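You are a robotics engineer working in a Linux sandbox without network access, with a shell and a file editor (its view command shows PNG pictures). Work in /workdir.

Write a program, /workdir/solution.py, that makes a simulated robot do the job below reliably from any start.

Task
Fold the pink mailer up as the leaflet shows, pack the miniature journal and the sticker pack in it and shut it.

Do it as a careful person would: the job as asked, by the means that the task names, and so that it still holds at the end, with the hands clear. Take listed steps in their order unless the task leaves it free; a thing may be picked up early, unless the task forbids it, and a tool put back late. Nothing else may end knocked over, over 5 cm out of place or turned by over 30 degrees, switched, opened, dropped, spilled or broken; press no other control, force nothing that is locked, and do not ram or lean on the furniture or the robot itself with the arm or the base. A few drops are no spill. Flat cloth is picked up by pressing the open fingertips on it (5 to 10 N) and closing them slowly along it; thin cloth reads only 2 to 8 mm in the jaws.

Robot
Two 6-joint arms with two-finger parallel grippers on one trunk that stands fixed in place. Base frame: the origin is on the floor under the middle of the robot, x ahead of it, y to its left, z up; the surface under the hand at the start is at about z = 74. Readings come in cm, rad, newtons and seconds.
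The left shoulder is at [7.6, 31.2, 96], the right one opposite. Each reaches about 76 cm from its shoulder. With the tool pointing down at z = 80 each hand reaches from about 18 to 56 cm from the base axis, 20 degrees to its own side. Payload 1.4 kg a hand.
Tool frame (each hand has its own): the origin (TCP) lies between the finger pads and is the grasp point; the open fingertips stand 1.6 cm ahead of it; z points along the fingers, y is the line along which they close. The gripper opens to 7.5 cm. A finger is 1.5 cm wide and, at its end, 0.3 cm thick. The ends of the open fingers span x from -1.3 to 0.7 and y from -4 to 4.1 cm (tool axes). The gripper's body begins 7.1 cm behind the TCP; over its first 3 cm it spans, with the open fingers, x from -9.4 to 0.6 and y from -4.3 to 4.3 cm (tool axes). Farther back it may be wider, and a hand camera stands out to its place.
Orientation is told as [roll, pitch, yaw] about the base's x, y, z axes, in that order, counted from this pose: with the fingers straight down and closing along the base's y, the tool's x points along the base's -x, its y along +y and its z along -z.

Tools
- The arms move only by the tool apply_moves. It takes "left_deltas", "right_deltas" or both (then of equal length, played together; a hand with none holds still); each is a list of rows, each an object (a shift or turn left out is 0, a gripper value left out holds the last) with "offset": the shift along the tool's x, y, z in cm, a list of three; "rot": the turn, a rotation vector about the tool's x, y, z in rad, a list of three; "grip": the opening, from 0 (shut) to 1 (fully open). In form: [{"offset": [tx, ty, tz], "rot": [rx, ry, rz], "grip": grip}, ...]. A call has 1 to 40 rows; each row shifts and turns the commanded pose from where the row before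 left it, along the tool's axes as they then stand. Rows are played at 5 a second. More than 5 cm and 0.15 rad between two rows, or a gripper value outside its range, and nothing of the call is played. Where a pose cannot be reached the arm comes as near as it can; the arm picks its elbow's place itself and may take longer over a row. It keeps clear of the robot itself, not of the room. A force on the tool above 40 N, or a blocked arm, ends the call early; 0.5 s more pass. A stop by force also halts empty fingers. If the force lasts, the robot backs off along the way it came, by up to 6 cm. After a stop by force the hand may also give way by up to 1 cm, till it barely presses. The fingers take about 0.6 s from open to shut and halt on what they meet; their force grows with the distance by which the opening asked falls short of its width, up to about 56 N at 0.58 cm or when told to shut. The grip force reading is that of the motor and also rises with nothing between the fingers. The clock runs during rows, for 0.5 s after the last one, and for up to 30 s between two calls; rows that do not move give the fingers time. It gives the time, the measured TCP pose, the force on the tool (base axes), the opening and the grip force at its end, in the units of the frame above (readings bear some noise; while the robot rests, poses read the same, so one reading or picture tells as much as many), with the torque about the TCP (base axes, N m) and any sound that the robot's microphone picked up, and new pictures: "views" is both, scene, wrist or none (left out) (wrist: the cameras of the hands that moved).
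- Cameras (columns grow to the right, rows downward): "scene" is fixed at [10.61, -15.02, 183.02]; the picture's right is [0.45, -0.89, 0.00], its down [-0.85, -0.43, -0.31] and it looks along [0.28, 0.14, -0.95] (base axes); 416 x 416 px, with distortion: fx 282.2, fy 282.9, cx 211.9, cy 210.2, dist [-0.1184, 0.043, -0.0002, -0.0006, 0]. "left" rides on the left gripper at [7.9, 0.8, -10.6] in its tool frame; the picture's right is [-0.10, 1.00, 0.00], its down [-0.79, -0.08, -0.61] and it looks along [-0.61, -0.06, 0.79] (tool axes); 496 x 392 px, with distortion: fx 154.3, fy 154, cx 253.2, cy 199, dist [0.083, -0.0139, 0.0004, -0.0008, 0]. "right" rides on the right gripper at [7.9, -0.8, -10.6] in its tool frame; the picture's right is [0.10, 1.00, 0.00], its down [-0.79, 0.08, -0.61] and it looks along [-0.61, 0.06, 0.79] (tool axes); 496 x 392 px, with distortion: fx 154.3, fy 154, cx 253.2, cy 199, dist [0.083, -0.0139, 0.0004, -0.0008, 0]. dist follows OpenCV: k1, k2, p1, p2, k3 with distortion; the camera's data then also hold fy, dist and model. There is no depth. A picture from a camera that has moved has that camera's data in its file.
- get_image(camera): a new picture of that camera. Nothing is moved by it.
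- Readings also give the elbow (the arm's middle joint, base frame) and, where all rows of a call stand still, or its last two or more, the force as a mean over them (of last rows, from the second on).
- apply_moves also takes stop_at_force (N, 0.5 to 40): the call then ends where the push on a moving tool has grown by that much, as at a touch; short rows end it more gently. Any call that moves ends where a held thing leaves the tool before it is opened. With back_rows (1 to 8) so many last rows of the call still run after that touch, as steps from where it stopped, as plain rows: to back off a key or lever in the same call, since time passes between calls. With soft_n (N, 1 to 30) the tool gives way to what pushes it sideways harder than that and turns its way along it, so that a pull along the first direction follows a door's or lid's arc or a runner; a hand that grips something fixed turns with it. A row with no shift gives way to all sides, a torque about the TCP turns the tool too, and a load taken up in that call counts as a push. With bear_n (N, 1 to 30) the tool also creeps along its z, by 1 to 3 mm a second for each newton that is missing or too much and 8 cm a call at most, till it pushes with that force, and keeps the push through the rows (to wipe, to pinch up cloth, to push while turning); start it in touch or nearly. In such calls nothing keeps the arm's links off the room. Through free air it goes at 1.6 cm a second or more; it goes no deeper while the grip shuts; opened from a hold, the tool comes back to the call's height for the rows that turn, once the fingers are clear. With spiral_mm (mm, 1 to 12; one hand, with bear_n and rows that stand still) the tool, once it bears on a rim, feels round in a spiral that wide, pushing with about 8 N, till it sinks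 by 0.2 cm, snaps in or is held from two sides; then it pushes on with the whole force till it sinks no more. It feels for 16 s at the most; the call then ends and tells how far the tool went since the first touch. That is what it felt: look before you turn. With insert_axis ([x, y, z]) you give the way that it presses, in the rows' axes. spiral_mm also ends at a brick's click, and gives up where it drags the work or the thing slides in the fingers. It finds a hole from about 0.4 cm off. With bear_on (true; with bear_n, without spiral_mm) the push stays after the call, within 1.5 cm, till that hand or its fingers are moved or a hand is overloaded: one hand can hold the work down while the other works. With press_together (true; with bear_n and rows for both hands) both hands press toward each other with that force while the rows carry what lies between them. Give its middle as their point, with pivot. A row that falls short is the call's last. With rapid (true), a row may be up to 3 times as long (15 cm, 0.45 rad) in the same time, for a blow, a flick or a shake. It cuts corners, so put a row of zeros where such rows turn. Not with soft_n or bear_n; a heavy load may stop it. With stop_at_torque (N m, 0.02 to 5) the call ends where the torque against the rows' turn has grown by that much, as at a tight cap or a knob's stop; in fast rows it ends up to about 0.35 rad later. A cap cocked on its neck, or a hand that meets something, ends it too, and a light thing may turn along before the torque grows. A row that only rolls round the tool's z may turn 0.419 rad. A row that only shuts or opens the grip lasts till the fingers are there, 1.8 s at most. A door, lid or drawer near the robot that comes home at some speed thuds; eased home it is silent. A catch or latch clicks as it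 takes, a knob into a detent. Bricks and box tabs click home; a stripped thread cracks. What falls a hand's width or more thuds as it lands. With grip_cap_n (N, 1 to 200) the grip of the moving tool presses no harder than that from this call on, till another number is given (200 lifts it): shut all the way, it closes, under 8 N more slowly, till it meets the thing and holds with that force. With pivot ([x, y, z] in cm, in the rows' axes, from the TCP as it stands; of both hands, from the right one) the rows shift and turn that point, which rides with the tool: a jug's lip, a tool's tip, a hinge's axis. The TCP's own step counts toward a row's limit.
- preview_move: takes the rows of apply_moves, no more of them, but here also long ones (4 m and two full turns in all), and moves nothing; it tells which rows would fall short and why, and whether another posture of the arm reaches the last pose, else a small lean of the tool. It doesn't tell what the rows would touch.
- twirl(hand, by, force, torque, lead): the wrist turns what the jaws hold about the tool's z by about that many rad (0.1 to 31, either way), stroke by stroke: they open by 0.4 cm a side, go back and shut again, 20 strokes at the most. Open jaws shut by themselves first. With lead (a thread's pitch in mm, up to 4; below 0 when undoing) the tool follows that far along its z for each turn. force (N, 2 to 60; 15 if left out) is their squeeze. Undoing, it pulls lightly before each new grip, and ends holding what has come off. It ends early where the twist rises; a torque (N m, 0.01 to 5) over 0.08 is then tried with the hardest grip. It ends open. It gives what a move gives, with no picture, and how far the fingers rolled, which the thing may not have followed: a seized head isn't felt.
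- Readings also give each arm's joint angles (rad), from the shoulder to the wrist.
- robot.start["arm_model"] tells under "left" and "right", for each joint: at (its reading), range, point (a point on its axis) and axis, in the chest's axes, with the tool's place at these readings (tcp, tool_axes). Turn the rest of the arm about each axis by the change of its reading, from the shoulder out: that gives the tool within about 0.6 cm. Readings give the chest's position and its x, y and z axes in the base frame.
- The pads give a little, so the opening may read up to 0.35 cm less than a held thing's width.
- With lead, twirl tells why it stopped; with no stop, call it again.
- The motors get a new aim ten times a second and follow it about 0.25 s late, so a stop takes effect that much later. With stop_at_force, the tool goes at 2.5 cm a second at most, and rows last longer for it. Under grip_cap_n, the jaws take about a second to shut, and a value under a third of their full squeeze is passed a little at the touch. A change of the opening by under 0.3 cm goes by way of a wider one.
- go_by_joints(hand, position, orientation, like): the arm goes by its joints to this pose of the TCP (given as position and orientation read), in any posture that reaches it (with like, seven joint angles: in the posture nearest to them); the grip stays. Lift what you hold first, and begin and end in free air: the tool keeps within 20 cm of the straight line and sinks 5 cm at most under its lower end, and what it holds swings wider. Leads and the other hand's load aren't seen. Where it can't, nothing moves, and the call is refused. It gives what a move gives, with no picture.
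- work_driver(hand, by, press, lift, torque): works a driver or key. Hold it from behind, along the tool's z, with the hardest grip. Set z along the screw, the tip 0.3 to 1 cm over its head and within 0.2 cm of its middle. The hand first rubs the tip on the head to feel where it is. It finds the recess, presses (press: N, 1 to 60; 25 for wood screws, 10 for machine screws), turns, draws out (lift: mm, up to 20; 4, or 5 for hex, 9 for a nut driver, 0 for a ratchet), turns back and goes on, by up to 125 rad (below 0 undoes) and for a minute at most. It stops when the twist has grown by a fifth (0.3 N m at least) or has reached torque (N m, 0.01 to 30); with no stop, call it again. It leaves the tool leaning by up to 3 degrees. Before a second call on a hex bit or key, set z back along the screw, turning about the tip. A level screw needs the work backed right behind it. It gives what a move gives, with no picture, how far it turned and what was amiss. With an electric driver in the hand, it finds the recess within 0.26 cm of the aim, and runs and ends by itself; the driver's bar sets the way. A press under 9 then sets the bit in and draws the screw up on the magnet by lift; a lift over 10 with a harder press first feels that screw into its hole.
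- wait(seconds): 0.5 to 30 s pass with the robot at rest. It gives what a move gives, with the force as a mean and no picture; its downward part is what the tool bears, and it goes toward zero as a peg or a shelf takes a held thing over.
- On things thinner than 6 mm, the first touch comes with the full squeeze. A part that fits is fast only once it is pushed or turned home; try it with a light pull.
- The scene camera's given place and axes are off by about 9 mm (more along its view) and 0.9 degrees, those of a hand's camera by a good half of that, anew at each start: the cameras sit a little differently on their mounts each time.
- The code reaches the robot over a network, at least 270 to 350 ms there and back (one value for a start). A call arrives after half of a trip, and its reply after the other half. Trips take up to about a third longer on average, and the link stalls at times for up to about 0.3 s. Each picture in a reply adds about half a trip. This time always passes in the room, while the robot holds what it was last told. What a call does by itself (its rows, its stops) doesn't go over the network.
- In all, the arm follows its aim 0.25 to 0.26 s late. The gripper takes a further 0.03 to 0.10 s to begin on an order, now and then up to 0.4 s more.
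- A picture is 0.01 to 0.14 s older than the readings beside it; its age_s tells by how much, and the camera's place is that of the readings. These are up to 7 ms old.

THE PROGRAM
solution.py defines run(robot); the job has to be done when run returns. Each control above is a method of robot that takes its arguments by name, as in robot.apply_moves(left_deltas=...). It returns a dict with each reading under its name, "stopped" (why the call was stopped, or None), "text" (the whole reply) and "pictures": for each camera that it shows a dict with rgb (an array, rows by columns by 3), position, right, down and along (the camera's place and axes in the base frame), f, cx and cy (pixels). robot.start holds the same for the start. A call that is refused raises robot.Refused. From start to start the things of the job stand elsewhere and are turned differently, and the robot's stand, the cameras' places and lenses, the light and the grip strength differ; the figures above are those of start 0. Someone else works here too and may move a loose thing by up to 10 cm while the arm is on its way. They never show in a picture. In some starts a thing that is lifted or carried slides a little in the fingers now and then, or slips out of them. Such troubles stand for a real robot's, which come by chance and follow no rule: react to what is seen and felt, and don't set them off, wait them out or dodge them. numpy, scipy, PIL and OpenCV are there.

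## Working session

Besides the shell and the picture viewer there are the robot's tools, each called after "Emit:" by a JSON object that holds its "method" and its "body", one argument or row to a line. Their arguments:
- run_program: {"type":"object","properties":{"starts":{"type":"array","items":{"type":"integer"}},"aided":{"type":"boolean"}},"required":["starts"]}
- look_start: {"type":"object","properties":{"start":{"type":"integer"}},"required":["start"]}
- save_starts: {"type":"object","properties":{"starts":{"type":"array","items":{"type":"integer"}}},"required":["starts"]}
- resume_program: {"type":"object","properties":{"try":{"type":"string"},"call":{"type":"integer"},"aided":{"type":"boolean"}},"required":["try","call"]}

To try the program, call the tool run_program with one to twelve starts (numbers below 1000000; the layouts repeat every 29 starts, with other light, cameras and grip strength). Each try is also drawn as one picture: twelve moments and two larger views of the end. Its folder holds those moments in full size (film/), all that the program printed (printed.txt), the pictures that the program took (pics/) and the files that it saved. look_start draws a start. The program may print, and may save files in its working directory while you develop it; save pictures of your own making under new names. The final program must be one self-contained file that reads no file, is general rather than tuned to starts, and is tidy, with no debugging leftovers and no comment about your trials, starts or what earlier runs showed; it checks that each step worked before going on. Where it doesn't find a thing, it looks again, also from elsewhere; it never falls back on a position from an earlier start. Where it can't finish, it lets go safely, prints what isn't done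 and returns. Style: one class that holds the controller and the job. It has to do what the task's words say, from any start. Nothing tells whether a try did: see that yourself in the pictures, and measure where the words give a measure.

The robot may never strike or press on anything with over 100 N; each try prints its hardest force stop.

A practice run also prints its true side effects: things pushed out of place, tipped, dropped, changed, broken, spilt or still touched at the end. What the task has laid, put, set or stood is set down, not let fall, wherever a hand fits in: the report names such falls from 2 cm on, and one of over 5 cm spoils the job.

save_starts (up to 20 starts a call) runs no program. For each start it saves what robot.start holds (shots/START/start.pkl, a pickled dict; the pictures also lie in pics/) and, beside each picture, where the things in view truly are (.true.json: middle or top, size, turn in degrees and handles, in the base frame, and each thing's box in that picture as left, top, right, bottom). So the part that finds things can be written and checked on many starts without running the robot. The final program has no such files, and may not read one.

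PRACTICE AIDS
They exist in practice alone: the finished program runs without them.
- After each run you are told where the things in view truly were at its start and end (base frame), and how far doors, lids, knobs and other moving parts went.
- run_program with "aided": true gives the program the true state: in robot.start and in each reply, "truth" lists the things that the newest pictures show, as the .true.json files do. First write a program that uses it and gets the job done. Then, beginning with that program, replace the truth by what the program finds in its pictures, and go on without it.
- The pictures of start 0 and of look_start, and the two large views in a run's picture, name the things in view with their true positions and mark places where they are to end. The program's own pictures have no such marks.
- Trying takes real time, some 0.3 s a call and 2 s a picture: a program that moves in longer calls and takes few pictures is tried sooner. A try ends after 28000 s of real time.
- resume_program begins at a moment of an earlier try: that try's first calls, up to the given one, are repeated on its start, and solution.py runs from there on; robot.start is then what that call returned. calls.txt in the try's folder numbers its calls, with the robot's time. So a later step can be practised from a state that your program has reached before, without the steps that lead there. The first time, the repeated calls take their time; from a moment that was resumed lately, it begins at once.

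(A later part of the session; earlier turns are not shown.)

Emit:
{"method": "run_program", "body": {
  "starts": [16,124,114,129,130,131,132,133,134,135],
  "aided": true
}}

```text
start 16: the program ran to its end; ended at 1186 s after 483 calls; force stops 0; side effects: none; picture: runs/108_start16/film.png
truly, at the start (base frame, cm): pink mailer middle [52.5, 5.6, 74.1], turned 137.0 degrees; miniature journal middle [45.4, 37.7, 74.9], turned 140.0 degrees; pink mailer inside top [52.2, 5.3, 74.3], turned 137.0 degrees; sticker pack middle [39.7, -32.8, 74.8], turned -20.0 degrees; pink mailer right inner wall middle [38.4, 18.9, 74.1], turned to 0.0 degrees (shut 90.0, open 0.0); pink mailer right wall top middle [40.8, 16.7, 74.1], turned to 0.0 degrees (shut 90.0, open 0.0); pink mailer right outer wall middle [43.1, 14.4, 74.1], turned to -0.0 degrees (shut 90.0, open 0.0); pink mailer right back ear middle [37.7, 7.6, 74.1], turned to 0.0 degrees (shut 90.0, open 0.0); pink mailer right front ear middle [49.6, 20.3, 74.1], turned to -0.0 degrees (shut 90.0, open 0.0); pink mailer right lid wing middle [32.4, 0.2, 74.1], turned to 0.0 degrees (shut 90.0, open 0.0); pink mailer back wall middle [46.4, -0.8, 74.1], turned to -0.0 degrees (shut 90.0, open 0.0); pink mailer front wall middle [58.5, 12.0, 74.1], turned to 0.0 degrees (shut 90.0, open 0.0); pink mailer lid middle [40.4, -7.2, 74.1], turned to -0.0 degrees (shut 90.0, open 0.0); pink mailer tuck flap middle [34.7, -13.2, 74.1], turned to -0.0 degrees (shut 90.0, open 0.0); pink mailer left back ear middle [55.3, -9.0, 74.1], turned to 0.0 degrees (shut 90.0, open 0.0); pink mailer left outer wall middle [61.8, -3.2, 74.1], turned to -0.0 degrees (shut 90.0, open 0.0)
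truly, at the end (base frame, cm): pink mailer right wall top middle [39.4, -9.9, 80.0], turned to 90.6 degrees (shut 90.0, open 0.0); pink mailer left wall top middle [39.5, 9.1, 80.0], turned to 90.5 degrees (shut 90.0, open 0.0); pink mailer right outer wall middle [39.4, -10.2, 77.1], turned to 89.5 degrees (shut 90.0, open 0.0); pink mailer left outer wall middle [39.5, 9.5, 77.1], turned to 89.5 degrees (shut 90.0, open 0.0); pink mailer right inner wall middle [39.4, -9.5, 77.1], turned to 88.7 degrees (shut 90.0, open 0.0); pink mailer left inner wall middle [39.5, 8.8, 77.1], turned to 88.8 degrees (shut 90.0, open 0.0); pink mailer left lid wing middle [39.5, 8.1, 77.7], turned to 96.4 degrees (shut 90.0, open 0.0)
truly, parts that move: pink mailer right inner wall turns from 90 (shut) to 0 (open) degrees: 0 at the start, 0 to 111.6 on the way, 88.7 at the end; pink mailer right wall top turns from 90 (shut) to 0 (open) degrees: 0 at the start, 0 to 92.4 on the way, 90.6 at the end; pink mailer right outer wall turns from 90 (shut) to 0 (open) degrees: -0 at the start, -0.1 to 90.5 on the way, 89.5 at the end; pink mailer right back ear turns from 90 (shut) to 0 (open) degrees: 0 at the start, -9.5 to 169.7 on the way, 89.5 at the end; pink mailer right front ear turns from 90 (shut) to 0 (open) degrees: -0 at the start, -13.3 to 142.1 on the way, 89.5 at the end; pink mailer right lid wing turns from 90 (shut) to 0 (open) degrees: 0 at the start, 0 to 163.3 on the way, 96.3 at the end; pink mailer back wall turns from 90 (shut) to 0 (open) degrees: -0 at the start, -0.5 to 111.9 on the way, 91.3 at the end; pink mailer front wall turns from 90 (shut) to 0 (open) degrees: 0 at the start, 0 to 141.2 on the way, 89 at the end

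start 124: the program ran to its end; ended at 1141 s after 467 calls; force stops 0; side effects: none; picture: runs/108_start124/film.png
truly, at the start (base frame, cm): pink mailer middle [42.9, -7.2, 74.1], turned 56.0 degrees; miniature journal middle [36.4, 22.6, 74.9], turned 67.0 degrees; pink mailer inside top [42.6, -7.0, 74.3], turned 56.0 degrees; sticker pack middle [34.2, -37.6, 74.8], turned 1.0 degrees; pink mailer left inner wall middle [32.3, -23.3, 74.1], turned to 0.0 degrees (shut 90.0, open 0.0); pink mailer lid middle [28.3, 2.5, 74.1], turned to -0.0 degrees (shut 90.0, open 0.0); pink mailer left wall top middle [34.0, -20.6, 74.1], turned to 0.0 degrees (shut 90.0, open 0.0); pink mailer tuck flap middle [21.4, 7.1, 74.1], turned to -0.0 degrees (shut 90.0, open 0.0); pink mailer left outer wall middle [35.9, -17.9, 74.1], turned to -0.0 degrees (shut 90.0, open 0.0); pink mailer right lid wing middle [34.2, 11.6, 74.1], turned to 0.0 degrees (shut 90.0, open 0.0); pink mailer back wall middle [35.5, -2.3, 74.1], turned to -0.0 degrees (shut 90.0, open 0.0); pink mailer left back ear middle [29.0, -12.5, 74.1], turned to 0.0 degrees (shut 90.0, open 0.0); pink mailer left lid wing middle [22.2, -6.5, 74.1], turned to 0.0 degrees (shut 90.0, open 0.0); pink mailer left front ear middle [43.5, -22.1, 74.1], turned to -0.0 degrees (shut 90.0, open 0.0); pink mailer right back ear middle [42.4, 7.7, 74.1], turned to 0.0 degrees (shut 90.0, open 0.0); pink mailer front wall middle [50.3, -12.1, 74.1], turned to 0.0 degrees (shut 90.0, open 0.0)
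truly, at the end (base frame, cm): pink mailer right wall top middle [36.6, -10.8, 80.1], turned to 90.1 degrees (shut 90.0, open 0.0); pink mailer left wall top middle [36.9, 8.2, 80.0], turned to 91.6 degrees (shut 90.0, open 0.0); pink mailer left front ear middle [33.5, 8.3, 77.1], turned to 89.5 degrees (shut 90.0, open 0.0); pink mailer right outer wall middle [36.6, -11.1, 77.1], turned to 89.5 degrees (shut 90.0, open 0.0); pink mailer left outer wall middle [36.9, 8.6, 77.1], turned to 89.5 degrees (shut 90.0, open 0.0); pink mailer right inner wall middle [36.6, -10.4, 77.1], turned to 89.2 degrees (shut 90.0, open 0.0); pink mailer left inner wall middle [36.9, 7.9, 77.1], turned to 87.7 degrees (shut 90.0, open 0.0); pink mailer left lid wing middle [36.9, 7.2, 77.7], turned to 95.9 degrees (shut 90.0, open 0.0)
truly, parts that move: pink mailer left inner wall turns from 90 (shut) to 0 (open) degrees: 0 at the start, 0 to 111.5 on the way, 87.7 at the end; pink mailer lid turns from 90 (shut) to 0 (open) degrees: -0 at the start, -15.4 to 91 on the way, 91 at the end; pink mailer left wall top turns from 90 (shut) to 0 (open) degrees: 0 at the start, 0 to 93.4 on the way, 91.6 at the end; pink mailer tuck flap turns from 90 (shut) to 0 (open) degrees: -0 at the start, -0 to 123.4 on the way, 88.5 at the end; pink mailer left outer wall turns from 90 (shut) to 0 (open) degrees: -0 at the start, -0.2 to 90.5 on the way, 89.5 at the end; pink mailer right lid wing turns from 90 (shut) to 0 (open) degrees: 0 at the start, 0 to 165.8 on the way, 95.9 at the end; pink mailer back wall turns from 90 (shut) to 0 (open) degrees: -0 at the start, -0.5 to 110.7 on the way, 91.3 at the end; pink mailer left back ear turns from 90 (shut) to 0 (open) degrees: 0 at the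 start, -11 to 156 on the way, 89.5 at the end

start 114: the program ran to its end; ended at 1115 s after 454 calls; force stops 0; side effects: none; picture: runs/108_start114/film.png
truly, at the start (base frame, cm): pink mailer middle [43.8, -5.7, 74.1], turned -54.0 degrees; miniature journal middle [37.8, 27.7, 74.9], turned 101.0 degrees; pink mailer inside top [44.2, -5.5, 74.3], turned -54.0 degrees; sticker pack middle [37.1, -34.4, 74.8], turned 58.0 degrees; pink mailer left inner wall middle [32.4, 9.9, 74.1], turned to 0.0 degrees (shut 90.0, open 0.0); pink mailer left wall top middle [34.3, 7.3, 74.1], turned to 0.0 degrees (shut 90.0, open 0.0); pink mailer left front ear middle [29.6, -1.1, 74.1], turned to -0.0 degrees (shut 90.0, open 0.0); pink mailer left outer wall middle [36.3, 4.6, 74.1], turned to -0.0 degrees (shut 90.0, open 0.0); pink mailer left back ear middle [43.7, 9.2, 74.1], turned to 0.0 degrees (shut 90.0, open 0.0); pink mailer front wall middle [36.7, -10.9, 74.1], turned to 0.0 degrees (shut 90.0, open 0.0); pink mailer back wall middle [51.0, -0.5, 74.1], turned to -0.0 degrees (shut 90.0, open 0.0); pink mailer left lid wing middle [51.7, 13.5, 74.1], turned to 0.0 degrees (shut 90.0, open 0.0); pink mailer lid middle [58.0, 4.6, 74.1], turned to -0.0 degrees (shut 90.0, open 0.0); pink mailer right front ear middle [43.9, -20.6, 74.1], turned to -0.0 degrees (shut 90.0, open 0.0); pink mailer right outer wall middle [51.4, -16.0, 74.1], turned to -0.0 degrees (shut 90.0, open 0.0); pink mailer right back ear middle [58.0, -10.3, 74.1], turned to 0.0 degrees (shut 90.0, open 0.0)
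truly, at the end (base frame, cm): pink mailer right wall top middle [38.6, -9.8, 80.0], turned to 90.8 degrees (shut 90.0, open 0.0); pink mailer right outer wall middle [38.6, -10.1, 77.1], turned to 89.5 degrees (shut 90.0, open 0.0); pink mailer left wall top middle [38.5, 9.2, 80.0], turned to 90.7 degrees (shut 90.0, open 0.0); pink mailer right inner wall middle [38.6, -9.4, 77.1], turned to 88.5 degrees (shut 90.0, open 0.0); pink mailer left outer wall middle [38.5, 9.6, 77.1], turned to 89.5 degrees (shut 90.0, open 0.0); pink mailer left inner wall middle [38.5, 8.9, 77.1], turned to 88.6 degrees (shut 90.0, open 0.0); pink mailer left lid wing middle [38.5, 8.2, 77.7], turned to 96.6 degrees (shut 90.0, open 0.0)
truly, parts that move: pink mailer left inner wall turns from 90 (shut) to 0 (open) degrees: 0 at the start, 0 to 110.6 on the way, 88.6 at the end; pink mailer left wall top turns from 90 (shut) to 0 (open) degrees: 0 at the start, 0 to 92.2 on the way, 90.7 at the end; pink mailer left front ear turns from 90 (shut) to 0 (open) degrees: -0 at the start, -11.9 to 141.1 on the way, 89.5 at the end; pink mailer left outer wall turns from 90 (shut) to 0 (open) degrees: -0 at the start, -0.2 to 90.5 on the way, 89.5 at the end; pink mailer left back ear turns from 90 (shut) to 0 (open) degrees: 0 at the start, -10.2 to 159.8 on the way, 89.5 at the end; pink mailer front wall turns from 90 (shut) to 0 (open) degrees: 0 at the start, 0 to 140.5 on the way, 89 at the end; pink mailer back wall turns from 90 (shut) to 0 (open) degrees: -0 at the start, -0.4 to 110.5 on the way, 91.3 at the end; pink mailer left lid wing turns from 90 (shut) to 0 (open) degrees: 0 at the start, 0 to 163.7 on the way, 96.6 at the end

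start 129: the program ran to its end; ended at 1115 s after 447 calls; force stops 0; side effects: none; picture: runs/108_start129/film.png
truly, at the start (base frame, cm): pink mailer middle [42.9, 12.6, 74.1], turned -58.0 degrees; miniature journal middle [41.6, 52.2, 74.9], turned -90.0 degrees; pink mailer inside top [43.3, 12.9, 74.3], turned -58.0 degrees; sticker pack middle [41.2, -16.8, 74.8], turned -162.0 degrees; pink mailer left wall top middle [34.4, 26.3, 74.1], turned to 0.0 degrees (shut 90.0, open 0.0); pink mailer left outer wall middle [36.2, 23.5, 74.1], turned to -0.0 degrees (shut 90.0, open 0.0); pink mailer left inner wall middle [32.7, 29.0, 74.1], turned to 0.0 degrees (shut 90.0, open 0.0); pink mailer left back ear middle [43.9, 27.5, 74.1], turned to 0.0 degrees (shut 90.0, open 0.0); pink mailer left front ear middle [29.1, 18.3, 74.1], turned to -0.0 degrees (shut 90.0, open 0.0); pink mailer front wall middle [35.5, 8.0, 74.1], turned to 0.0 degrees (shut 90.0, open 0.0); pink mailer right front ear middle [42.0, -2.2, 74.1], turned to -0.0 degrees (shut 90.0, open 0.0); pink mailer left lid wing middle [52.2, 31.2, 74.1], turned to 0.0 degrees (shut 90.0, open 0.0); pink mailer back wall middle [50.5, 17.3, 74.1], turned to -0.0 degrees (shut 90.0, open 0.0); pink mailer lid middle [57.8, 21.9, 74.1], turned to -0.0 degrees (shut 90.0, open 0.0); pink mailer right outer wall middle [49.7, 1.8, 74.1], turned to -0.0 degrees (shut 90.0, open 0.0); pink mailer right wall top middle [51.5, -1.0, 74.1], turned to 0.0 degrees (shut 90.0, open 0.0)
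truly, at the end (base frame, cm): pink mailer right wall top middle [36.4, -10.5, 80.0], turned to 91.1 degrees (shut 90.0, open 0.0); pink mailer right outer wall middle [36.4, -10.8, 77.1], turned to 89.5 degrees (shut 90.0, open 0.0); pink mailer left wall top middle [36.5, 8.6, 80.0], turned to 91.5 degrees (shut 90.0, open 0.0); pink mailer right inner wall middle [36.4, -10.1, 77.1], turned to 88.2 degrees (shut 90.0, open 0.0); pink mailer left outer wall middle [36.5, 8.9, 77.1], turned to 89.5 degrees (shut 90.0, open 0.0); pink mailer left inner wall middle [36.5, 8.2, 77.1], turned to 87.8 degrees (shut 90.0, open 0.0); pink mailer left lid wing middle [36.5, 7.6, 77.6], turned to 94.0 degrees (shut 90.0, open 0.0)
truly, parts that move: pink mailer left wall top turns from 90 (shut) to 0 (open) degrees: 0 at the start, 0 to 93 on the way, 91.5 at the end; pink mailer left outer wall turns from 90 (shut) to 0 (open) degrees: -0 at the start, -0.1 to 90.4 on the way, 89.5 at the end; pink mailer left inner wall turns from 90 (shut) to 0 (open) degrees: 0 at the start, 0 to 111.9 on the way, 87.8 at the end; pink mailer left back ear turns from 90 (shut) to 0 (open) degrees: 0 at the start, -8.7 to 159.9 on the way, 89.5 at the end; pink mailer left front ear turns from 90 (shut) to 0 (open) degrees: -0 at the start, -8.9 to 142.3 on the way, 89.5 at the end; pink mailer front wall turns from 90 (shut) to 0 (open) degrees: 0 at the start, 0 to 139.1 on the way, 89 at the end; pink mailer right front ear turns from 90 (shut) to 0 (open) degrees: -0 at the start, -8.9 to 142.8 on the way, 89.5 at the end; pink mailer left lid wing turns from 90 (shut) to 0 (open) degrees: 0 at the start, 0 to 159.3 on the way, 94 at the end

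start 130: the program ran to its end; ended at 1116 s after 445 calls; force stops 0; side effects: none; picture: runs/108_start130/film.png
truly, at the start (base frame, cm): pink mailer middle [37.7, 7.0, 74.1], turned -105.0 degrees; miniature journal middle [35.8, 38.8, 74.9], turned 61.0 degrees; pink mailer inside top [38.1, 6.9, 74.3], turned -105.0 degrees; sticker pack middle [45.1, -34.1, 74.8], turned -111.0 degrees; pink mailer left front ear middle [32.5, 21.0, 74.1], turned to -0.0 degrees (shut 90.0, open 0.0); pink mailer left outer wall middle [41.1, 19.3, 74.1], turned to -0.0 degrees (shut 90.0, open 0.0); pink mailer left wall top middle [42.0, 22.5, 74.1], turned to 0.0 degrees (shut 90.0, open 0.0); pink mailer right front ear middle [26.1, -2.4, 74.1], turned to -0.0 degrees (shut 90.0, open 0.0); pink mailer left inner wall middle [42.9, 25.6, 74.1], turned to 0.0 degrees (shut 90.0, open 0.0); pink mailer right wall top middle [33.5, -8.5, 74.1], turned to 0.0 degrees (shut 90.0, open 0.0); pink mailer right inner wall middle [32.6, -11.6, 74.1], turned to 0.0 degrees (shut 90.0, open 0.0); pink mailer right outer wall middle [34.3, -5.4, 74.1], turned to -0.0 degrees (shut 90.0, open 0.0); pink mailer front wall middle [29.2, 9.3, 74.1], turned to 0.0 degrees (shut 90.0, open 0.0); pink mailer left back ear middle [49.4, 16.3, 74.1], turned to 0.0 degrees (shut 90.0, open 0.0); pink mailer right back ear middle [42.9, -7.0, 74.1], turned to 0.0 degrees (shut 90.0, open 0.0); pink mailer back wall middle [46.3, 4.6, 74.1], turned to -0.0 degrees (shut 90.0, open 0.0)
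truly, at the end (base frame, cm): pink mailer middle [37.9, 0.4, 74.1], turned -87.0 degrees; pink mailer right wall top middle [38.3, -9.1, 80.0], turned to 91.7 degrees (shut 90.0, open 0.0); pink mailer left wall top middle [37.4, 9.9, 80.0], turned to 91.8 degrees (shut 90.0, open 0.0); pink mailer right outer wall middle [38.3, -9.5, 77.1], turned to 89.5 degrees (shut 90.0, open 0.0); pink mailer right inner wall middle [38.3, -8.7, 77.1], turned to 87.7 degrees (shut 90.0, open 0.0); pink mailer left outer wall middle [37.4, 10.2, 77.1], turned to 89.5 degrees (shut 90.0, open 0.0); pink mailer left inner wall middle [37.4, 9.5, 77.1], turned to 87.5 degrees (shut 90.0, open 0.0); pink mailer left lid wing middle [37.5, 8.7, 77.7], turned to 99.6 degrees (shut 90.0, open 0.0)
truly, parts that move: pink mailer left front ear turns from 90 (shut) to 0 (open) degrees: -0 at the start, -11.2 to 141.8 on the way, 89.5 at the end; pink mailer left outer wall turns from 90 (shut) to 0 (open) degrees: -0 at the start, -0.1 to 90.5 on the way, 89.5 at the end; pink mailer left wall top turns from 90 (shut) to 0 (open) degrees: 0 at the start, 0 to 93.3 on the way, 91.8 at the end; pink mailer right front ear turns from 90 (shut) to 0 (open) degrees: -0 at the start, -11.2 to 141.8 on the way, 89.5 at the end; pink mailer left inner wall turns from 90 (shut) to 0 (open) degrees: 0 at the start, 0 to 110.9 on the way, 87.5 at the end; pink mailer right wall top turns from 90 (shut) to 0 (open) degrees: 0 at the start, 0 to 94.2 on the way, 91.7 at the end; pink mailer right inner wall turns from 90 (shut) to 0 (open) degrees: 0 at the start, 0 to 111 on the way, 87.7 at the end; pink mailer right outer wall turns from 90 (shut) to 0 (open) degrees: -0 at the start, -0.1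 to 90.5 on the way, 89.5 at the end

start 131: the program ran to its end; ended at 1143 s after 462 calls; force stops 0; side effects: none; picture: runs/108_start131/film.png
truly, at the start (base frame, cm): pink mailer middle [40.4, 8.5, 74.1], turned -101.0 degrees; miniature journal middle [52.4, 36.0, 74.9], turned 58.0 degrees; pink mailer inside top [40.8, 8.5, 74.3], turned -101.0 degrees; sticker pack middle [27.4, -25.3, 74.8], turned 143.0 degrees; pink mailer right front ear middle [29.6, -1.7, 74.1], turned to -0.0 degrees (shut 90.0, open 0.0); pink mailer right wall top middle [37.4, -7.3, 74.1], turned to 0.0 degrees (shut 90.0, open 0.0); pink mailer right inner wall middle [36.8, -10.4, 74.1], turned to 0.0 degrees (shut 90.0, open 0.0); pink mailer right outer wall middle [38.0, -4.0, 74.1], turned to -0.0 degrees (shut 90.0, open 0.0); pink mailer front wall middle [31.7, 10.2, 74.1], turned to 0.0 degrees (shut 90.0, open 0.0); pink mailer right back ear middle [46.7, -5.0, 74.1], turned to 0.0 degrees (shut 90.0, open 0.0); pink mailer back wall middle [49.1, 6.9, 74.1], turned to -0.0 degrees (shut 90.0, open 0.0); pink mailer left front ear middle [34.1, 22.1, 74.1], turned to -0.0 degrees (shut 90.0, open 0.0); pink mailer right lid wing middle [55.7, -5.5, 74.1], turned to 0.0 degrees (shut 90.0, open 0.0); pink mailer left inner wall middle [44.0, 27.5, 74.1], turned to 0.0 degrees (shut 90.0, open 0.0); pink mailer left outer wall middle [42.8, 21.1, 74.1], turned to -0.0 degrees (shut 90.0, open 0.0); pink mailer lid middle [57.6, 5.2, 74.1], turned to -0.0 degrees (shut 90.0, open 0.0)
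truly, at the end (base frame, cm): pink mailer right wall top middle [39.6, -9.1, 80.0], turned to 91.9 degrees (shut 90.0, open 0.0); pink mailer left wall top middle [39.2, 9.9, 80.0], turned to 91.7 degrees (shut 90.0, open 0.0); pink mailer right outer wall middle [39.6, -9.5, 77.1], turned to 89.5 degrees (shut 90.0, open 0.0); pink mailer left outer wall middle [39.2, 10.2, 77.1], turned to 89.5 degrees (shut 90.0, open 0.0); pink mailer right inner wall middle [39.6, -8.8, 77.1], turned to 87.4 degrees (shut 90.0, open 0.0); pink mailer left lid wing middle [39.2, 8.9, 77.6], turned to 94.7 degrees (shut 90.0, open 0.0); leaflet middle [66.9, -34.9, 87.3], turned -80.0 degrees
truly, parts that move: pink mailer right front ear turns from 90 (shut) to 0 (open) degrees: -0 at the start, -11.1 to 141.4 on the way, 89.5 at the end; pink mailer right wall top turns from 90 (shut) to 0 (open) degrees: 0 at the start, 0 to 93.6 on the way, 91.9 at the end; pink mailer right inner wall turns from 90 (shut) to 0 (open) degrees: 0 at the start, 0 to 111.3 on the way, 87.4 at the end; pink mailer right outer wall turns from 90 (shut) to 0 (open) degrees: -0 at the start, -0.1 to 90.5 on the way, 89.5 at the end; pink mailer front wall turns from 90 (shut) to 0 (open) degrees: 0 at the start, 0 to 140.1 on the way, 89 at the end; pink mailer right back ear turns from 90 (shut) to 0 (open) degrees: 0 at the start, -8.3 to 166.3 on the way, 89.5 at the end; pink mailer back wall turns from 90 (shut) to 0 (open) degrees: -0 at the start, -0.7 to 110.8 on the way, 91.3 at the end; pink mailer left front ear turns from 90 (shut) to 0 (open) degrees: -0 at the start, -11.1 to 141.5 on the way, 89.5 at the end

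start 132: the program ran to its end; ended at 1424 s after 563 calls; force stops 0; side effects: none; picture: runs/108_start132/film.png
truly, at the start (base frame, cm): pink mailer middle [52.5, 5.6, 74.1], turned 137.0 degrees; miniature journal middle [45.4, 37.7, 74.9], turned 140.0 degrees; pink mailer inside top [52.2, 5.3, 74.3], turned 137.0 degrees; sticker pack middle [39.7, -32.8, 74.8], turned -20.0 degrees; pink mailer right inner wall middle [38.4, 18.9, 74.1], turned to 0.0 degrees (shut 90.0, open 0.0); pink mailer right wall top middle [40.8, 16.7, 74.1], turned to 0.0 degrees (shut 90.0, open 0.0); pink mailer right outer wall middle [43.1, 14.4, 74.1], turned to -0.0 degrees (shut 90.0, open 0.0); pink mailer right back ear middle [37.7, 7.6, 74.1], turned to 0.0 degrees (shut 90.0, open 0.0); pink mailer tuck flap middle [34.7, -13.2, 74.1], turned to -0.0 degrees (shut 90.0, open 0.0); pink mailer right front ear middle [49.6, 20.3, 74.1], turned to -0.0 degrees (shut 90.0, open 0.0); pink mailer lid middle [40.4, -7.2, 74.1], turned to -0.0 degrees (shut 90.0, open 0.0); pink mailer right lid wing middle [32.4, 0.2, 74.1], turned to 0.0 degrees (shut 90.0, open 0.0); pink mailer left lid wing middle [48.3, -14.7, 74.1], turned to 0.0 degrees (shut 90.0, open 0.0); pink mailer back wall middle [46.4, -0.8, 74.1], turned to -0.0 degrees (shut 90.0, open 0.0); pink mailer front wall middle [58.5, 12.0, 74.1], turned to 0.0 degrees (shut 90.0, open 0.0); pink mailer left back ear middle [55.3, -9.0, 74.1], turned to 0.0 degrees (shut 90.0, open 0.0)
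truly, at the end (base frame, cm): pink mailer right wall top middle [39.0, -9.8, 80.0], turned to 90.8 degrees (shut 90.0, open 0.0); pink mailer left wall top middle [38.8, 9.3, 80.0], turned to 93.6 degrees (shut 90.0, open 0.0); pink mailer right outer wall middle [39.0, -10.1, 77.1], turned to 89.5 degrees (shut 90.0, open 0.0); pink mailer left outer wall middle [38.8, 9.6, 77.1], turned to 89.5 degrees (shut 90.0, open 0.0); pink mailer right inner wall middle [39.0, -9.4, 77.1], turned to 88.5 degrees (shut 90.0, open 0.0); pink mailer left lid wing middle [39.2, 8.3, 77.6], turned to 93.5 degrees (shut 90.0, open 0.0)
truly, parts that move: pink mailer right inner wall turns from 90 (shut) to 0 (open) degrees: 0 at the start, 0 to 111.6 on the way, 88.5 at the end; pink mailer right wall top turns from 90 (shut) to 0 (open) degrees: 0 at the start, 0 to 93.4 on the way, 90.8 at the end; pink mailer right outer wall turns from 90 (shut) to 0 (open) degrees: -0 at the start, -0.1 to 90.5 on the way, 89.5 at the end; pink mailer right back ear turns from 90 (shut) to 0 (open) degrees: 0 at the start, -10.9 to 165.9 on the way, 89.5 at the end; pink mailer tuck flap turns from 90 (shut) to 0 (open) degrees: -0 at the start, -0 to 120.7 on the way, 85.2 at the end; pink mailer right front ear turns from 90 (shut) to 0 (open) degrees: -0 at the start, -12.6 to 141.4 on the way, 89.5 at the end; pink mailer lid turns from 90 (shut) to 0 (open) degrees: -0 at the start, -31.9 to 94.1 on the way, 94.1 at the end; pink mailer right lid wing turns from 90 (shut) to 0 (open) degrees: 0 at the start, 0 to 164.6 on the way, 89.1 at the end
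Trouble: the lid panel seems to stand at only 56 degrees.

start 133: the program ran to its end; ended at 1163 s after 477 calls; force stops 0; side effects: none; picture: runs/108_start133/film.png
truly, at the start (base frame, cm): pink mailer middle [49.8, 16.3, 74.1], turned -136.0 degrees; miniature journal middle [52.7, 42.5, 74.9], turned 81.0 degrees; pink mailer inside top [50.1, 16.0, 74.3], turned -136.0 degrees; sticker pack middle [45.1, -12.7, 74.8], turned 104.0 degrees; pink mailer front wall middle [43.6, 22.6, 74.1], turned to 0.0 degrees (shut 90.0, open 0.0); pink mailer left front ear middle [52.3, 31.0, 74.1], turned to -0.0 degrees (shut 90.0, open 0.0); pink mailer right front ear middle [35.0, 14.1, 74.1], turned to -0.0 degrees (shut 90.0, open 0.0); pink mailer left outer wall middle [58.9, 25.3, 74.1], turned to -0.0 degrees (shut 90.0, open 0.0); pink mailer right outer wall middle [40.7, 7.4, 74.1], turned to -0.0 degrees (shut 90.0, open 0.0); pink mailer left wall top middle [61.3, 27.6, 74.1], turned to 0.0 degrees (shut 90.0, open 0.0); pink mailer right wall top middle [38.3, 5.1, 74.1], turned to 0.0 degrees (shut 90.0, open 0.0); pink mailer left inner wall middle [63.6, 29.8, 74.1], turned to 0.0 degrees (shut 90.0, open 0.0); pink mailer right inner wall middle [36.0, 2.8, 74.1], turned to 0.0 degrees (shut 90.0, open 0.0); pink mailer back wall middle [56.0, 10.0, 74.1], turned to -0.0 degrees (shut 90.0, open 0.0); pink mailer left back ear middle [64.5, 18.6, 74.1], turned to 0.0 degrees (shut 90.0, open 0.0); pink mailer right back ear middle [47.2, 1.6, 74.1], turned to 0.0 degrees (shut 90.0, open 0.0)
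truly, at the end (base frame, cm): pink mailer left wall top middle [37.3, 9.3, 80.0], turned to 91.2 degrees (shut 90.0, open 0.0); pink mailer left outer wall middle [37.3, 9.6, 77.1], turned to 89.5 degrees (shut 90.0, open 0.0); pink mailer right wall top middle [37.5, -9.8, 80.0], turned to 91.5 degrees (shut 90.0, open 0.0); pink mailer left lid wing middle [37.3, 8.2, 77.7], turned to 96.6 degrees (shut 90.0, open 0.0); pink mailer right outer wall middle [37.5, -10.1, 77.1], turned to 89.5 degrees (shut 90.0, open 0.0); pink mailer right inner wall middle [37.5, -9.4, 77.1], turned to 87.8 degrees (shut 90.0, open 0.0)
truly, parts that move: pink mailer front wall turns from 90 (shut) to 0 (open) degrees: 0 at the start, 0 to 140.3 on the way, 89 at the end; pink mailer left front ear turns from 90 (shut) to 0 (open) degrees: -0 at the start, -11.5 to 141.9 on the way, 89.5 at the end; pink mailer right front ear turns from 90 (shut) to 0 (open) degrees: -0 at the start, -11.5 to 141.7 on the way, 89.5 at the end; pink mailer left outer wall turns from 90 (shut) to 0 (open) degrees: -0 at the start, -0.2 to 90.4 on the way, 89.5 at the end; pink mailer right outer wall turns from 90 (shut) to 0 (open) degrees: -0 at the start, -0.1 to 90.5 on the way, 89.5 at the end; pink mailer left wall top turns from 90 (shut) to 0 (open) degrees: 0 at the start, 0 to 92.6 on the way, 91.2 at the end; pink mailer right wall top turns from 90 (shut) to 0 (open) degrees: 0 at the start, 0 to 93 on the way, 91.5 at the end; pink mailer left inner wall turns from 90 (shut) to 0 (open) degrees: 0 at the start, -0.9 to 109.5 on the way, 88.2 at the end

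start 134: the program ran to its end; ended at 1195 s after 496 calls; force stops 0; side effects: none; picture: runs/108_start134/film.png
truly, at the start (base frame, cm): pink mailer middle [47.5, -2.5, 74.1], turned -162.0 degrees; miniature journal middle [35.2, 39.6, 74.9], turned 84.0 degrees; pink mailer inside top [47.6, -2.9, 74.3], turned -162.0 degrees; sticker pack middle [41.7, -37.3, 74.8], turned 4.0 degrees; pink mailer right inner wall middle [29.1, -8.4, 74.1], turned to -0.0 degrees (shut 90.0, open 0.0); pink mailer right wall top middle [32.2, -7.4, 74.1], turned to -0.0 degrees (shut 90.0, open 0.0); pink mailer right back ear middle [38.6, -14.5, 74.1], turned to 0.0 degrees (shut 90.0, open 0.0); pink mailer right outer wall middle [35.3, -6.4, 74.1], turned to -0.0 degrees (shut 90.0, open 0.0); pink mailer right lid wing middle [42.5, -22.6, 74.1], turned to 0.0 degrees (shut 90.0, open 0.0); pink mailer right front ear middle [33.3, 2.1, 74.1], turned to -0.0 degrees (shut 90.0, open 0.0); pink mailer back wall middle [50.2, -10.9, 74.1], turned to -0.0 degrees (shut 90.0, open 0.0); pink mailer lid middle [52.9, -19.2, 74.1], turned to -0.0 degrees (shut 90.0, open 0.0); pink mailer front wall middle [44.8, 5.9, 74.1], turned to 0.0 degrees (shut 90.0, open 0.0); pink mailer tuck flap middle [55.4, -27.1, 74.1], turned to -0.0 degrees (shut 90.0, open 0.0); pink mailer left back ear middle [61.7, -7.1, 74.1], turned to 0.0 degrees (shut 90.0, open 0.0); pink mailer left lid wing middle [63.2, -16.0, 74.1], turned to 0.0 degrees (shut 90.0, open 0.0)
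truly, at the end (base frame, cm): pink mailer left wall top middle [39.6, 9.6, 80.0], turned to 91.3 degrees (shut 90.0, open 0.0); pink mailer right wall top middle [39.8, -9.4, 80.0], turned to 91.1 degrees (shut 90.0, open 0.0); pink mailer left outer wall middle [39.6, 10.0, 77.1], turned to 89.5 degrees (shut 90.0, open 0.0); pink mailer right outer wall middle [39.8, -9.8, 77.1], turned to 89.5 degrees (shut 90.0, open 0.0); pink mailer left inner wall middle [39.6, 9.2, 77.1], turned to 88.0 degrees (shut 90.0, open 0.0); pink mailer right inner wall middle [39.8, -9.0, 77.1], turned to 88.2 degrees (shut 90.0, open 0.0); pink mailer left lid wing middle [39.6, 8.5, 77.7], turned to 97.9 degrees (shut 90.0, open 0.0)
truly, parts that move: pink mailer right inner wall turns from 90 (shut) to 0 (open) degrees: -0 at the start, -0 to 111.1 on the way, 88.2 at the end; pink mailer right wall top turns from 90 (shut) to 0 (open) degrees: -0 at the start, -0 to 92.4 on the way, 91.1 at the end; pink mailer right back ear turns from 90 (shut) to 0 (open) degrees: 0 at the start, -9.7 to 164.7 on the way, 89.5 at the end; pink mailer right outer wall turns from 90 (shut) to 0 (open) degrees: -0 at the start, -0.1 to 90.5 on the way, 89.5 at the end; pink mailer right lid wing turns from 90 (shut) to 0 (open) degrees: 0 at the start, 0 to 163.7 on the way, 96.5 at the end; pink mailer right front ear turns from 90 (shut) to 0 (open) degrees: -0 at the start, -14.4 to 141.3 on the way, 89.5 at the end; pink mailer back wall turns from 90 (shut) to 0 (open) degrees: -0 at the start, -0.4 to 111.2 on the way, 91.3 at the end; pink mailer lid turns from 90 (shut) to 0 (open) degrees: -0 at the start, -15.8 to 91 on the way, 91 at the end

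start 135: the program ran to its end; ended at 1146 s after 451 calls; force stops 1, the hardest at 40 N; side effects: none; picture: runs/108_start135/film.png
truly, at the start (base frame, cm): pink mailer middle [47.3, -3.7, 74.1], turned -127.0 degrees; miniature journal middle [33.2, 25.5, 74.9], turned -7.0 degrees; pink mailer inside top [47.6, -4.0, 74.3], turned -127.0 degrees; sticker pack middle [44.8, -48.2, 74.8], turned -153.0 degrees; pink mailer right inner wall middle [35.6, -19.1, 74.1], turned to 0.0 degrees (shut 90.0, open 0.0); pink mailer right wall top middle [37.6, -16.5, 74.1], turned to 0.0 degrees (shut 90.0, open 0.0); pink mailer right outer wall middle [39.6, -13.9, 74.1], turned to -0.0 degrees (shut 90.0, open 0.0); pink mailer front wall middle [40.3, 1.6, 74.1], turned to 0.0 degrees (shut 90.0, open 0.0); pink mailer right front ear middle [33.0, -8.1, 74.1], turned to -0.0 degrees (shut 90.0, open 0.0); pink mailer right back ear middle [46.9, -18.7, 74.1], turned to 0.0 degrees (shut 90.0, open 0.0); pink mailer left front ear middle [47.7, 11.2, 74.1], turned to -0.0 degrees (shut 90.0, open 0.0); pink mailer right lid wing middle [54.8, -23.1, 74.1], turned to 0.0 degrees (shut 90.0, open 0.0); pink mailer left outer wall middle [55.1, 6.5, 74.1], turned to -0.0 degrees (shut 90.0, open 0.0); pink mailer left wall top middle [57.0, 9.1, 74.1], turned to 0.0 degrees (shut 90.0, open 0.0); pink mailer back wall middle [54.4, -9.1, 74.1], turned to -0.0 degrees (shut 90.0, open 0.0); pink mailer left inner wall middle [59.0, 11.6, 74.1], turned to 0.0 degrees (shut 90.0, open 0.0)
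truly, at the end (base frame, cm): pink mailer left wall top middle [36.2, 9.0, 80.0], turned to 91.8 degrees (shut 90.0, open 0.0); pink mailer right wall top middle [36.6, -10.0, 80.0], turned to 91.6 degrees (shut 90.0, open 0.0); pink mailer left outer wall middle [36.2, 9.3, 77.1], turned to 89.5 degrees (shut 90.0, open 0.0); pink mailer right outer wall middle [36.6, -10.4, 77.1], turned to 89.5 degrees (shut 90.0, open 0.0); pink mailer left inner wall middle [36.2, 8.6, 77.1], turned to 87.5 degrees (shut 90.0, open 0.0); pink mailer right inner wall middle [36.6, -9.7, 77.1], turned to 87.7 degrees (shut 90.0, open 0.0); pink mailer left lid wing middle [36.2, 8.1, 77.6], turned to 93.1 degrees (shut 90.0, open 0.0)
truly, parts that move: pink mailer right inner wall turns from 90 (shut) to 0 (open) degrees: 0 at the start, 0 to 112.3 on the way, 87.7 at the end; pink mailer right wall top turns from 90 (shut) to 0 (open) degrees: 0 at the start, 0 to 93.6 on the way, 91.6 at the end; pink mailer right outer wall turns from 90 (shut) to 0 (open) degrees: -0 at the start, -0.1 to 90.6 on the way, 89.5 at the end; pink mailer front wall turns from 90 (shut) to 0 (open) degrees: 0 at the start, 0 to 140.9 on the way, 89.1 at the end; pink mailer right front ear turns from 90 (shut) to 0 (open) degrees: -0 at the start, -12.8 to 141.7 on the way, 89.5 at the end; pink mailer right back ear turns from 90 (shut) to 0 (open) degrees: 0 at the start, -9.4 to 167.9 on the way, 89.5 at the end; pink mailer left front ear turns from 90 (shut) to 0 (open) degrees: -0 at the start, -12.8 to 142.1 on the way, 89.5 at the end; pink mailer right lid wing turns from 90 (shut) to 0 (open) degrees: 0 at the start, 0 to 162.5 on the way, 95.9 at the end
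```

```bash
cd /workdir; dev/Z 170 | grep -v "CK shut" | grep -B1 -v "^=="; grep -c guide_tabs runs/108_*/log.txt | paste - - - - -; W=180 dev/R 108_start132 "CK wingR" "CK shut" | head -60
```

```text
== 108_start132
[488] TROUBLE the lid panel seems to stand at only 56 degrees ['shut_lid:1021', 'check:1095']
--
== 108_start135
[240] TEXT stopped in row 1 (left hand) 40 N; the commanded pose is now the measured one
runs/108_start114/log.txt:0	runs/108_start124/log.txt:0	runs/108_start129/log.txt:0	runs/108_start130/log.txt:0	runs/108_start131/log.txt:0
runs/108_start132/log.txt:0	runs/108_start133/log.txt:0	runs/108_start134/log.txt:0	runs/108_start135/log.txt:0	runs/108_start16/log.txt:0
[441] CK wingR t 1113.9
[442] hold_front:630 L(-17.0 -6.3 11.9) w4.97/0.1 | F=89
[443] hold_front:631 L(-4.9 -6.2 11.0) w4.97/0.1
[444] hold_front:632 L(-5.0 -6.4 2.6) w4.97/0.1 | B=85
[445] hold_front:633 L(-5.0 -6.2 2.5) w0.22/53.7 | M(37.5 -0.1 0.2 -91.0 0.0) J(38.6 3.3 1.2 84.0 0.0)
[446] hold_front:634 L(-5.0 -6.1 2.5) w0.22/53.8
[447] hold_front:640 L(-5.1 -6.2 2.6) w0.22/54.0 | M(39.8 -0.1 0.2 -91.0 0.0) J(41.0 3.4 1.2 85.0 0.0) P(39.7 -3.5 1.1 -90.0 0.0)
[448] hold_front:641 L(-5.3 -6.4 2.2) e(-0.2 -0.5 -0.4) f(0 0 -15) w0.22/54.0
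[449] let_go:1244 L(-5.8 -6.8 1.7) e(-0.7 -0.8 -0.9) f(0 0 3) w5.02/0.0
[450] let_go:1245 L(-8.0 -5.9 9.1) w5.02/0.1
[452] track glance:1111 l 0.98 (38.8 0.3 0.3 -90.6) F=94~1 B=85~1 lid=0~2 tuck=62~1 Lw=94~1 Rw=101~1 |
[453] track glance:1111 r 0.92 (38.8 0.0 0.3 -90.9) F=94~0 B=84~1 lid=0~2 tuck=62~1 Lw=94~1 Rw=101~1
[454] shut_lid:1006 L(-3.5 8.1 4.0) e(-0.0 -0.3 -0.0)
[455] shut_lid:1007 L(-3.5 7.0 4.0)
[456] shut_lid:1008 R(17.0 1.0 22.0) w4.97/0.2 | tuck=58
[457] bend_tuck:1026 R(-3.2 7.0 25.1) e(-0.2 0.1 0.4) w5.08/0.0
[458] bend_tuck:1027 R(-3.0 6.8 22.0) e(-0.0 -0.1 0.4) w5.08/0.0
[459] settle:1260 R(-3.1 6.9 21.8) w5.08/0.0
[460] bend_tuck:1034 R(-3.1 3.9 19.3) e(-0.1 -0.4 0.0) f(0 0 -3) w5.06/0.1 L(-3.4 6.8 3.9) | lid=8 tuck=82
[461] bend_tuck:1034 R(-3.0 2.5 17.6) e(-0.1 -0.3 -0.0) f(0 1 -3) w4.61/0.2 L(-3.4 6.6 3.9) | B=88 lid=11 tuck=96
[462] bend_tuck:1034 R(-3.0 1.6 16.6) e(-0.1 0.6 0.9) f(0 2 -5) w4.09/0.0 L(-3.4 6.5 3.9) f(-1 -2 0) | tuck=107
[463] bend_tuck:1034 R(-3.1 1.4 16.6) e(-0.2 1.1 1.5) f(-1 1 -6) w4.09/0.1 L(-3.4 6.5 4.0) f(-1 -2 0)
[464] bend_tuck:1034 R(-3.1 1.2 16.4) e(-0.2 1.3 2.0) f(-1 2 -8) w4.09/0.0 L(-3.4 6.5 3.9) f(-1 -2 0) | lid=13
[465] bend_tuck:1034 R(-3.3 0.5 15.9) e(-0.5 2.8 4.4) f(-4 3 -14) w3.47/4.1 L(-3.4 6.4 4.0) f(-1 -2 0) | B=91 lid=17 tuck=114
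[466] bend_tuck:1034 R(-3.3 -0.5 15.6) e(-0.7 2.7 4.4) f(-4 4 -14) w3.47/4.0 L(-3.4 6.4 4.0) f(-1 -2 0) | lid=22 tuck=109
[467] bend_tuck:1034 R(-3.2 -0.5 15.5) e(-0.8 2.7 4.3) f(-3 3 -14) w3.47/4.0 L(-3.4 6.4 4.0) f(-1 -2 0)
[468] bend_tuck:1034 R(-3.4 -1.2 14.8) e(-1.2 3.1 5.7) f(-5 6 -19) w3.47/3.2 L(-3.4 6.4 4.0) f(-1 -3 0) | lid=27 tuck=113
[469] bend_tuck:1034 R(-3.3 -1.2 14.7) e(-1.3 3.1 5.6) f(-5 6 -18) w3.47/3.3 L(-3.4 6.4 3.9) f(-1 -3 0)
[470] bend_tuck:1034 R(-3.4 -1.5 14.6) e(-1.6 2.8 5.6) f(-5 7 -19) w3.47/2.8 L(-3.5 6.3 3.9) f(-1 -3 0)
[471] bend_tuck:1034 R(-1.8 -5.7 7.7) e(-0.3 -0.7 0.1) f(-3 10 -10) w3.24/0.0 L(-3.6 7.2 4.0) e(-0.1 0.6 -0.0) f(-1 -5 0) | M(41.1 -0.5 0.1 -85.0 0.0) J(41.9 3.0 1.2 90.0 0.0) P(41
[472] bend_tuck:1034 R(-1.7 -5.6 7.0) e(0.7 -2.5 -2.0) f(-1 10 -4) w3.20/0.1 L(-3.6 7.4 3.9) e(-0.1 0.8 -0.0) f(-1 -5 1) | M(41.3 -0.6 0.3 -85.0 2.0) J(42.1 3.0 1.3 91.0 2.0) P(41.
[473] bend_tuck:1034 R(-1.9 -4.5 8.1) e(1.4 -3.1 -2.7) f(-3 11 -4) w3.20/0.1 L(-3.7 8.0 3.9) e(-0.2 1.5 -0.1) f(-2 -7 1) | M(41.6 -0.4 0.9 -85.0 7.0) J(42.6 3.1 1.8 90.0 7.0) P(41.
[474] bend_tuck:1034 R(-2.9 -3.5 8.7) e(1.1 -2.0 -2.1) f(-1 7 -2) w3.28/0.7 L(-3.8 7.5 4.0) e(-0.3 1.0 -0.0) f(0 -5 1) | M(41.2 0.1 0.1 -89.0 0.0) J(42.3 3.6 1.2 86.0 0.0) P(41.2 -
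[475] bend_tuck:1034 R(-3.3 -3.4 8.8) e(0.8 -1.7 -1.5) f(-1 6 -2) w3.44/1.4 L(-3.7 7.4 4.0) e(-0.2 0.9 -0.0) f(-1 -5 1) | P(41.0 -3.3 1.1 -90.0 0.0)
[476] bend_tuck:1034 R(-3.4 -3.5 8.6) e(0.5 -1.6 -1.2) f(-1 6 -3) w3.44/1.0 L(-3.7 7.4 3.9) e(-0.2 0.9 -0.1) f(-1 -5 1)
[477] bend_tuck:1034 R(-3.3 -3.6 8.4) e(0.3 -1.5 -1.1) f(-1 6 -3) w3.46/2.1 L(-3.7 7.4 3.9) e(-0.2 0.9 -0.1) f(-1 -5 1)
[478] shut_lid:1014 R(-3.0 -5.2 8.3) e(0.0 -0.6 -0.2) f(0 0 -2) w3.71/0.4 | M(40.0 -0.1 0.1 -89.0 0.0) J(41.1 3.5 1.2 85.0 0.0) P(40.0 -3.6 1.1 -88.0 0.0) lid=75 tuck=66
[479] shut_lid:1014 R(-2.9 -5.3 8.5) e(0.1 -0.4 -0.2) w3.71/0.1 | lid=78
[480] shut_lid:1014 R(-2.9 -5.5 7.5) e(0.1 -0.3 -0.2) f(0 0 -2) w3.71/0.1 | lid=84 tuck=63
[481] shut_lid:1014 R(-2.9 -5.6 7.0) e(0.1 -0.4 0.5) f(-1 1 -9) w3.67/0.1 | tuck=44
[482] shut_lid:1015 L(-20.9 3.8 9.0)
[483] dwell
[485] shut_lid:1018 R(16.0 -3.0 17.0)
[487] track glance:1111 l 0.99 (38.6 0.0 0.3 -89.0) F=91~1 B=89~0 lid=56~1 tuck=52~1 Lw=94~1 Rw=101~1
[488] track glance:1111 r 0.93 (38.6 -0.0 0.3 -89.0) F=90~1 B=89~0 lid=56~0 tuck=51~1 Lw=94~1 Rw=101~1
[488] TROUBLE the lid panel seems to stand at only 56 degrees ['shut_lid:1021', 'check:1095']
[488]  TRUE M(39.8 0.0 0.1 -89.0 0.0) J(40.9 3.5 1.2 86.0 0.0) P(39.8 -3.6 1.1 -88.0 0.0) lid=54 Lt=91 Li=88 Lw=94 Rt=91 Ri=88 Rw=97
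[489] back_off:319 L(-19.0 1.7 11.9)
[490] release:1218 L(-19.0 1.6 11.9)
[491] back_off:322 L(-23.0 -0.9 18.3) | tuck=53
[492] back_off:319 R(18.8 0.6 12.0)
[493] release:1218 R(18.8 0.5 12.0)
[494] step_aside:331 R(20.8 -0.8 12.0)
[496] track glance:1111 l 0.99 (38.6 -0.0 0.3 -89.0) F=89~1 B=89~0 lid=56~1 tuck=52~1 Lw=94~1 Rw=101~1
[497] track glance:1111 r 0.99 (38.6 -0.1 0.3 -89.0) F=89~1 B=89~0 lid=56~0 tuck=51~1 Lw=94~1 Rw=101~1
[498] raise_lid:1052 L(-17.1 -4.5 9.8) R(16.9 -6.0 9.6)
[499] raise_lid:1053 L(-9.3 -4.6 6.0) f(0 0 -13) | F=91
[500] raise_lid:1054 R(6.3 12.8 16.4) e(0.3 0.1 -0.5) | M(40.1 0.1 1.0 -88.0 5.0) J(41.1 3.8 1.8 87.0 5.0) P(40.2 -3.2 2.3 -87.0 5.0) B=85 lid=-32 tuck=60 Lt=94 Rw=85
[501] dwell | P(40.4 -3.1 2.0 -86.0 4.0) tuck=57
[502] raise_lid:1056 R(17.0 0.2 17.0) | M(40.3 0.3 0.4 -87.0 2.0) J(41.2 4.0 1.4 88.0 2.0) P(40.4 -3.0 1.5 -86.0 2.0) lid=-5 Li=86
```

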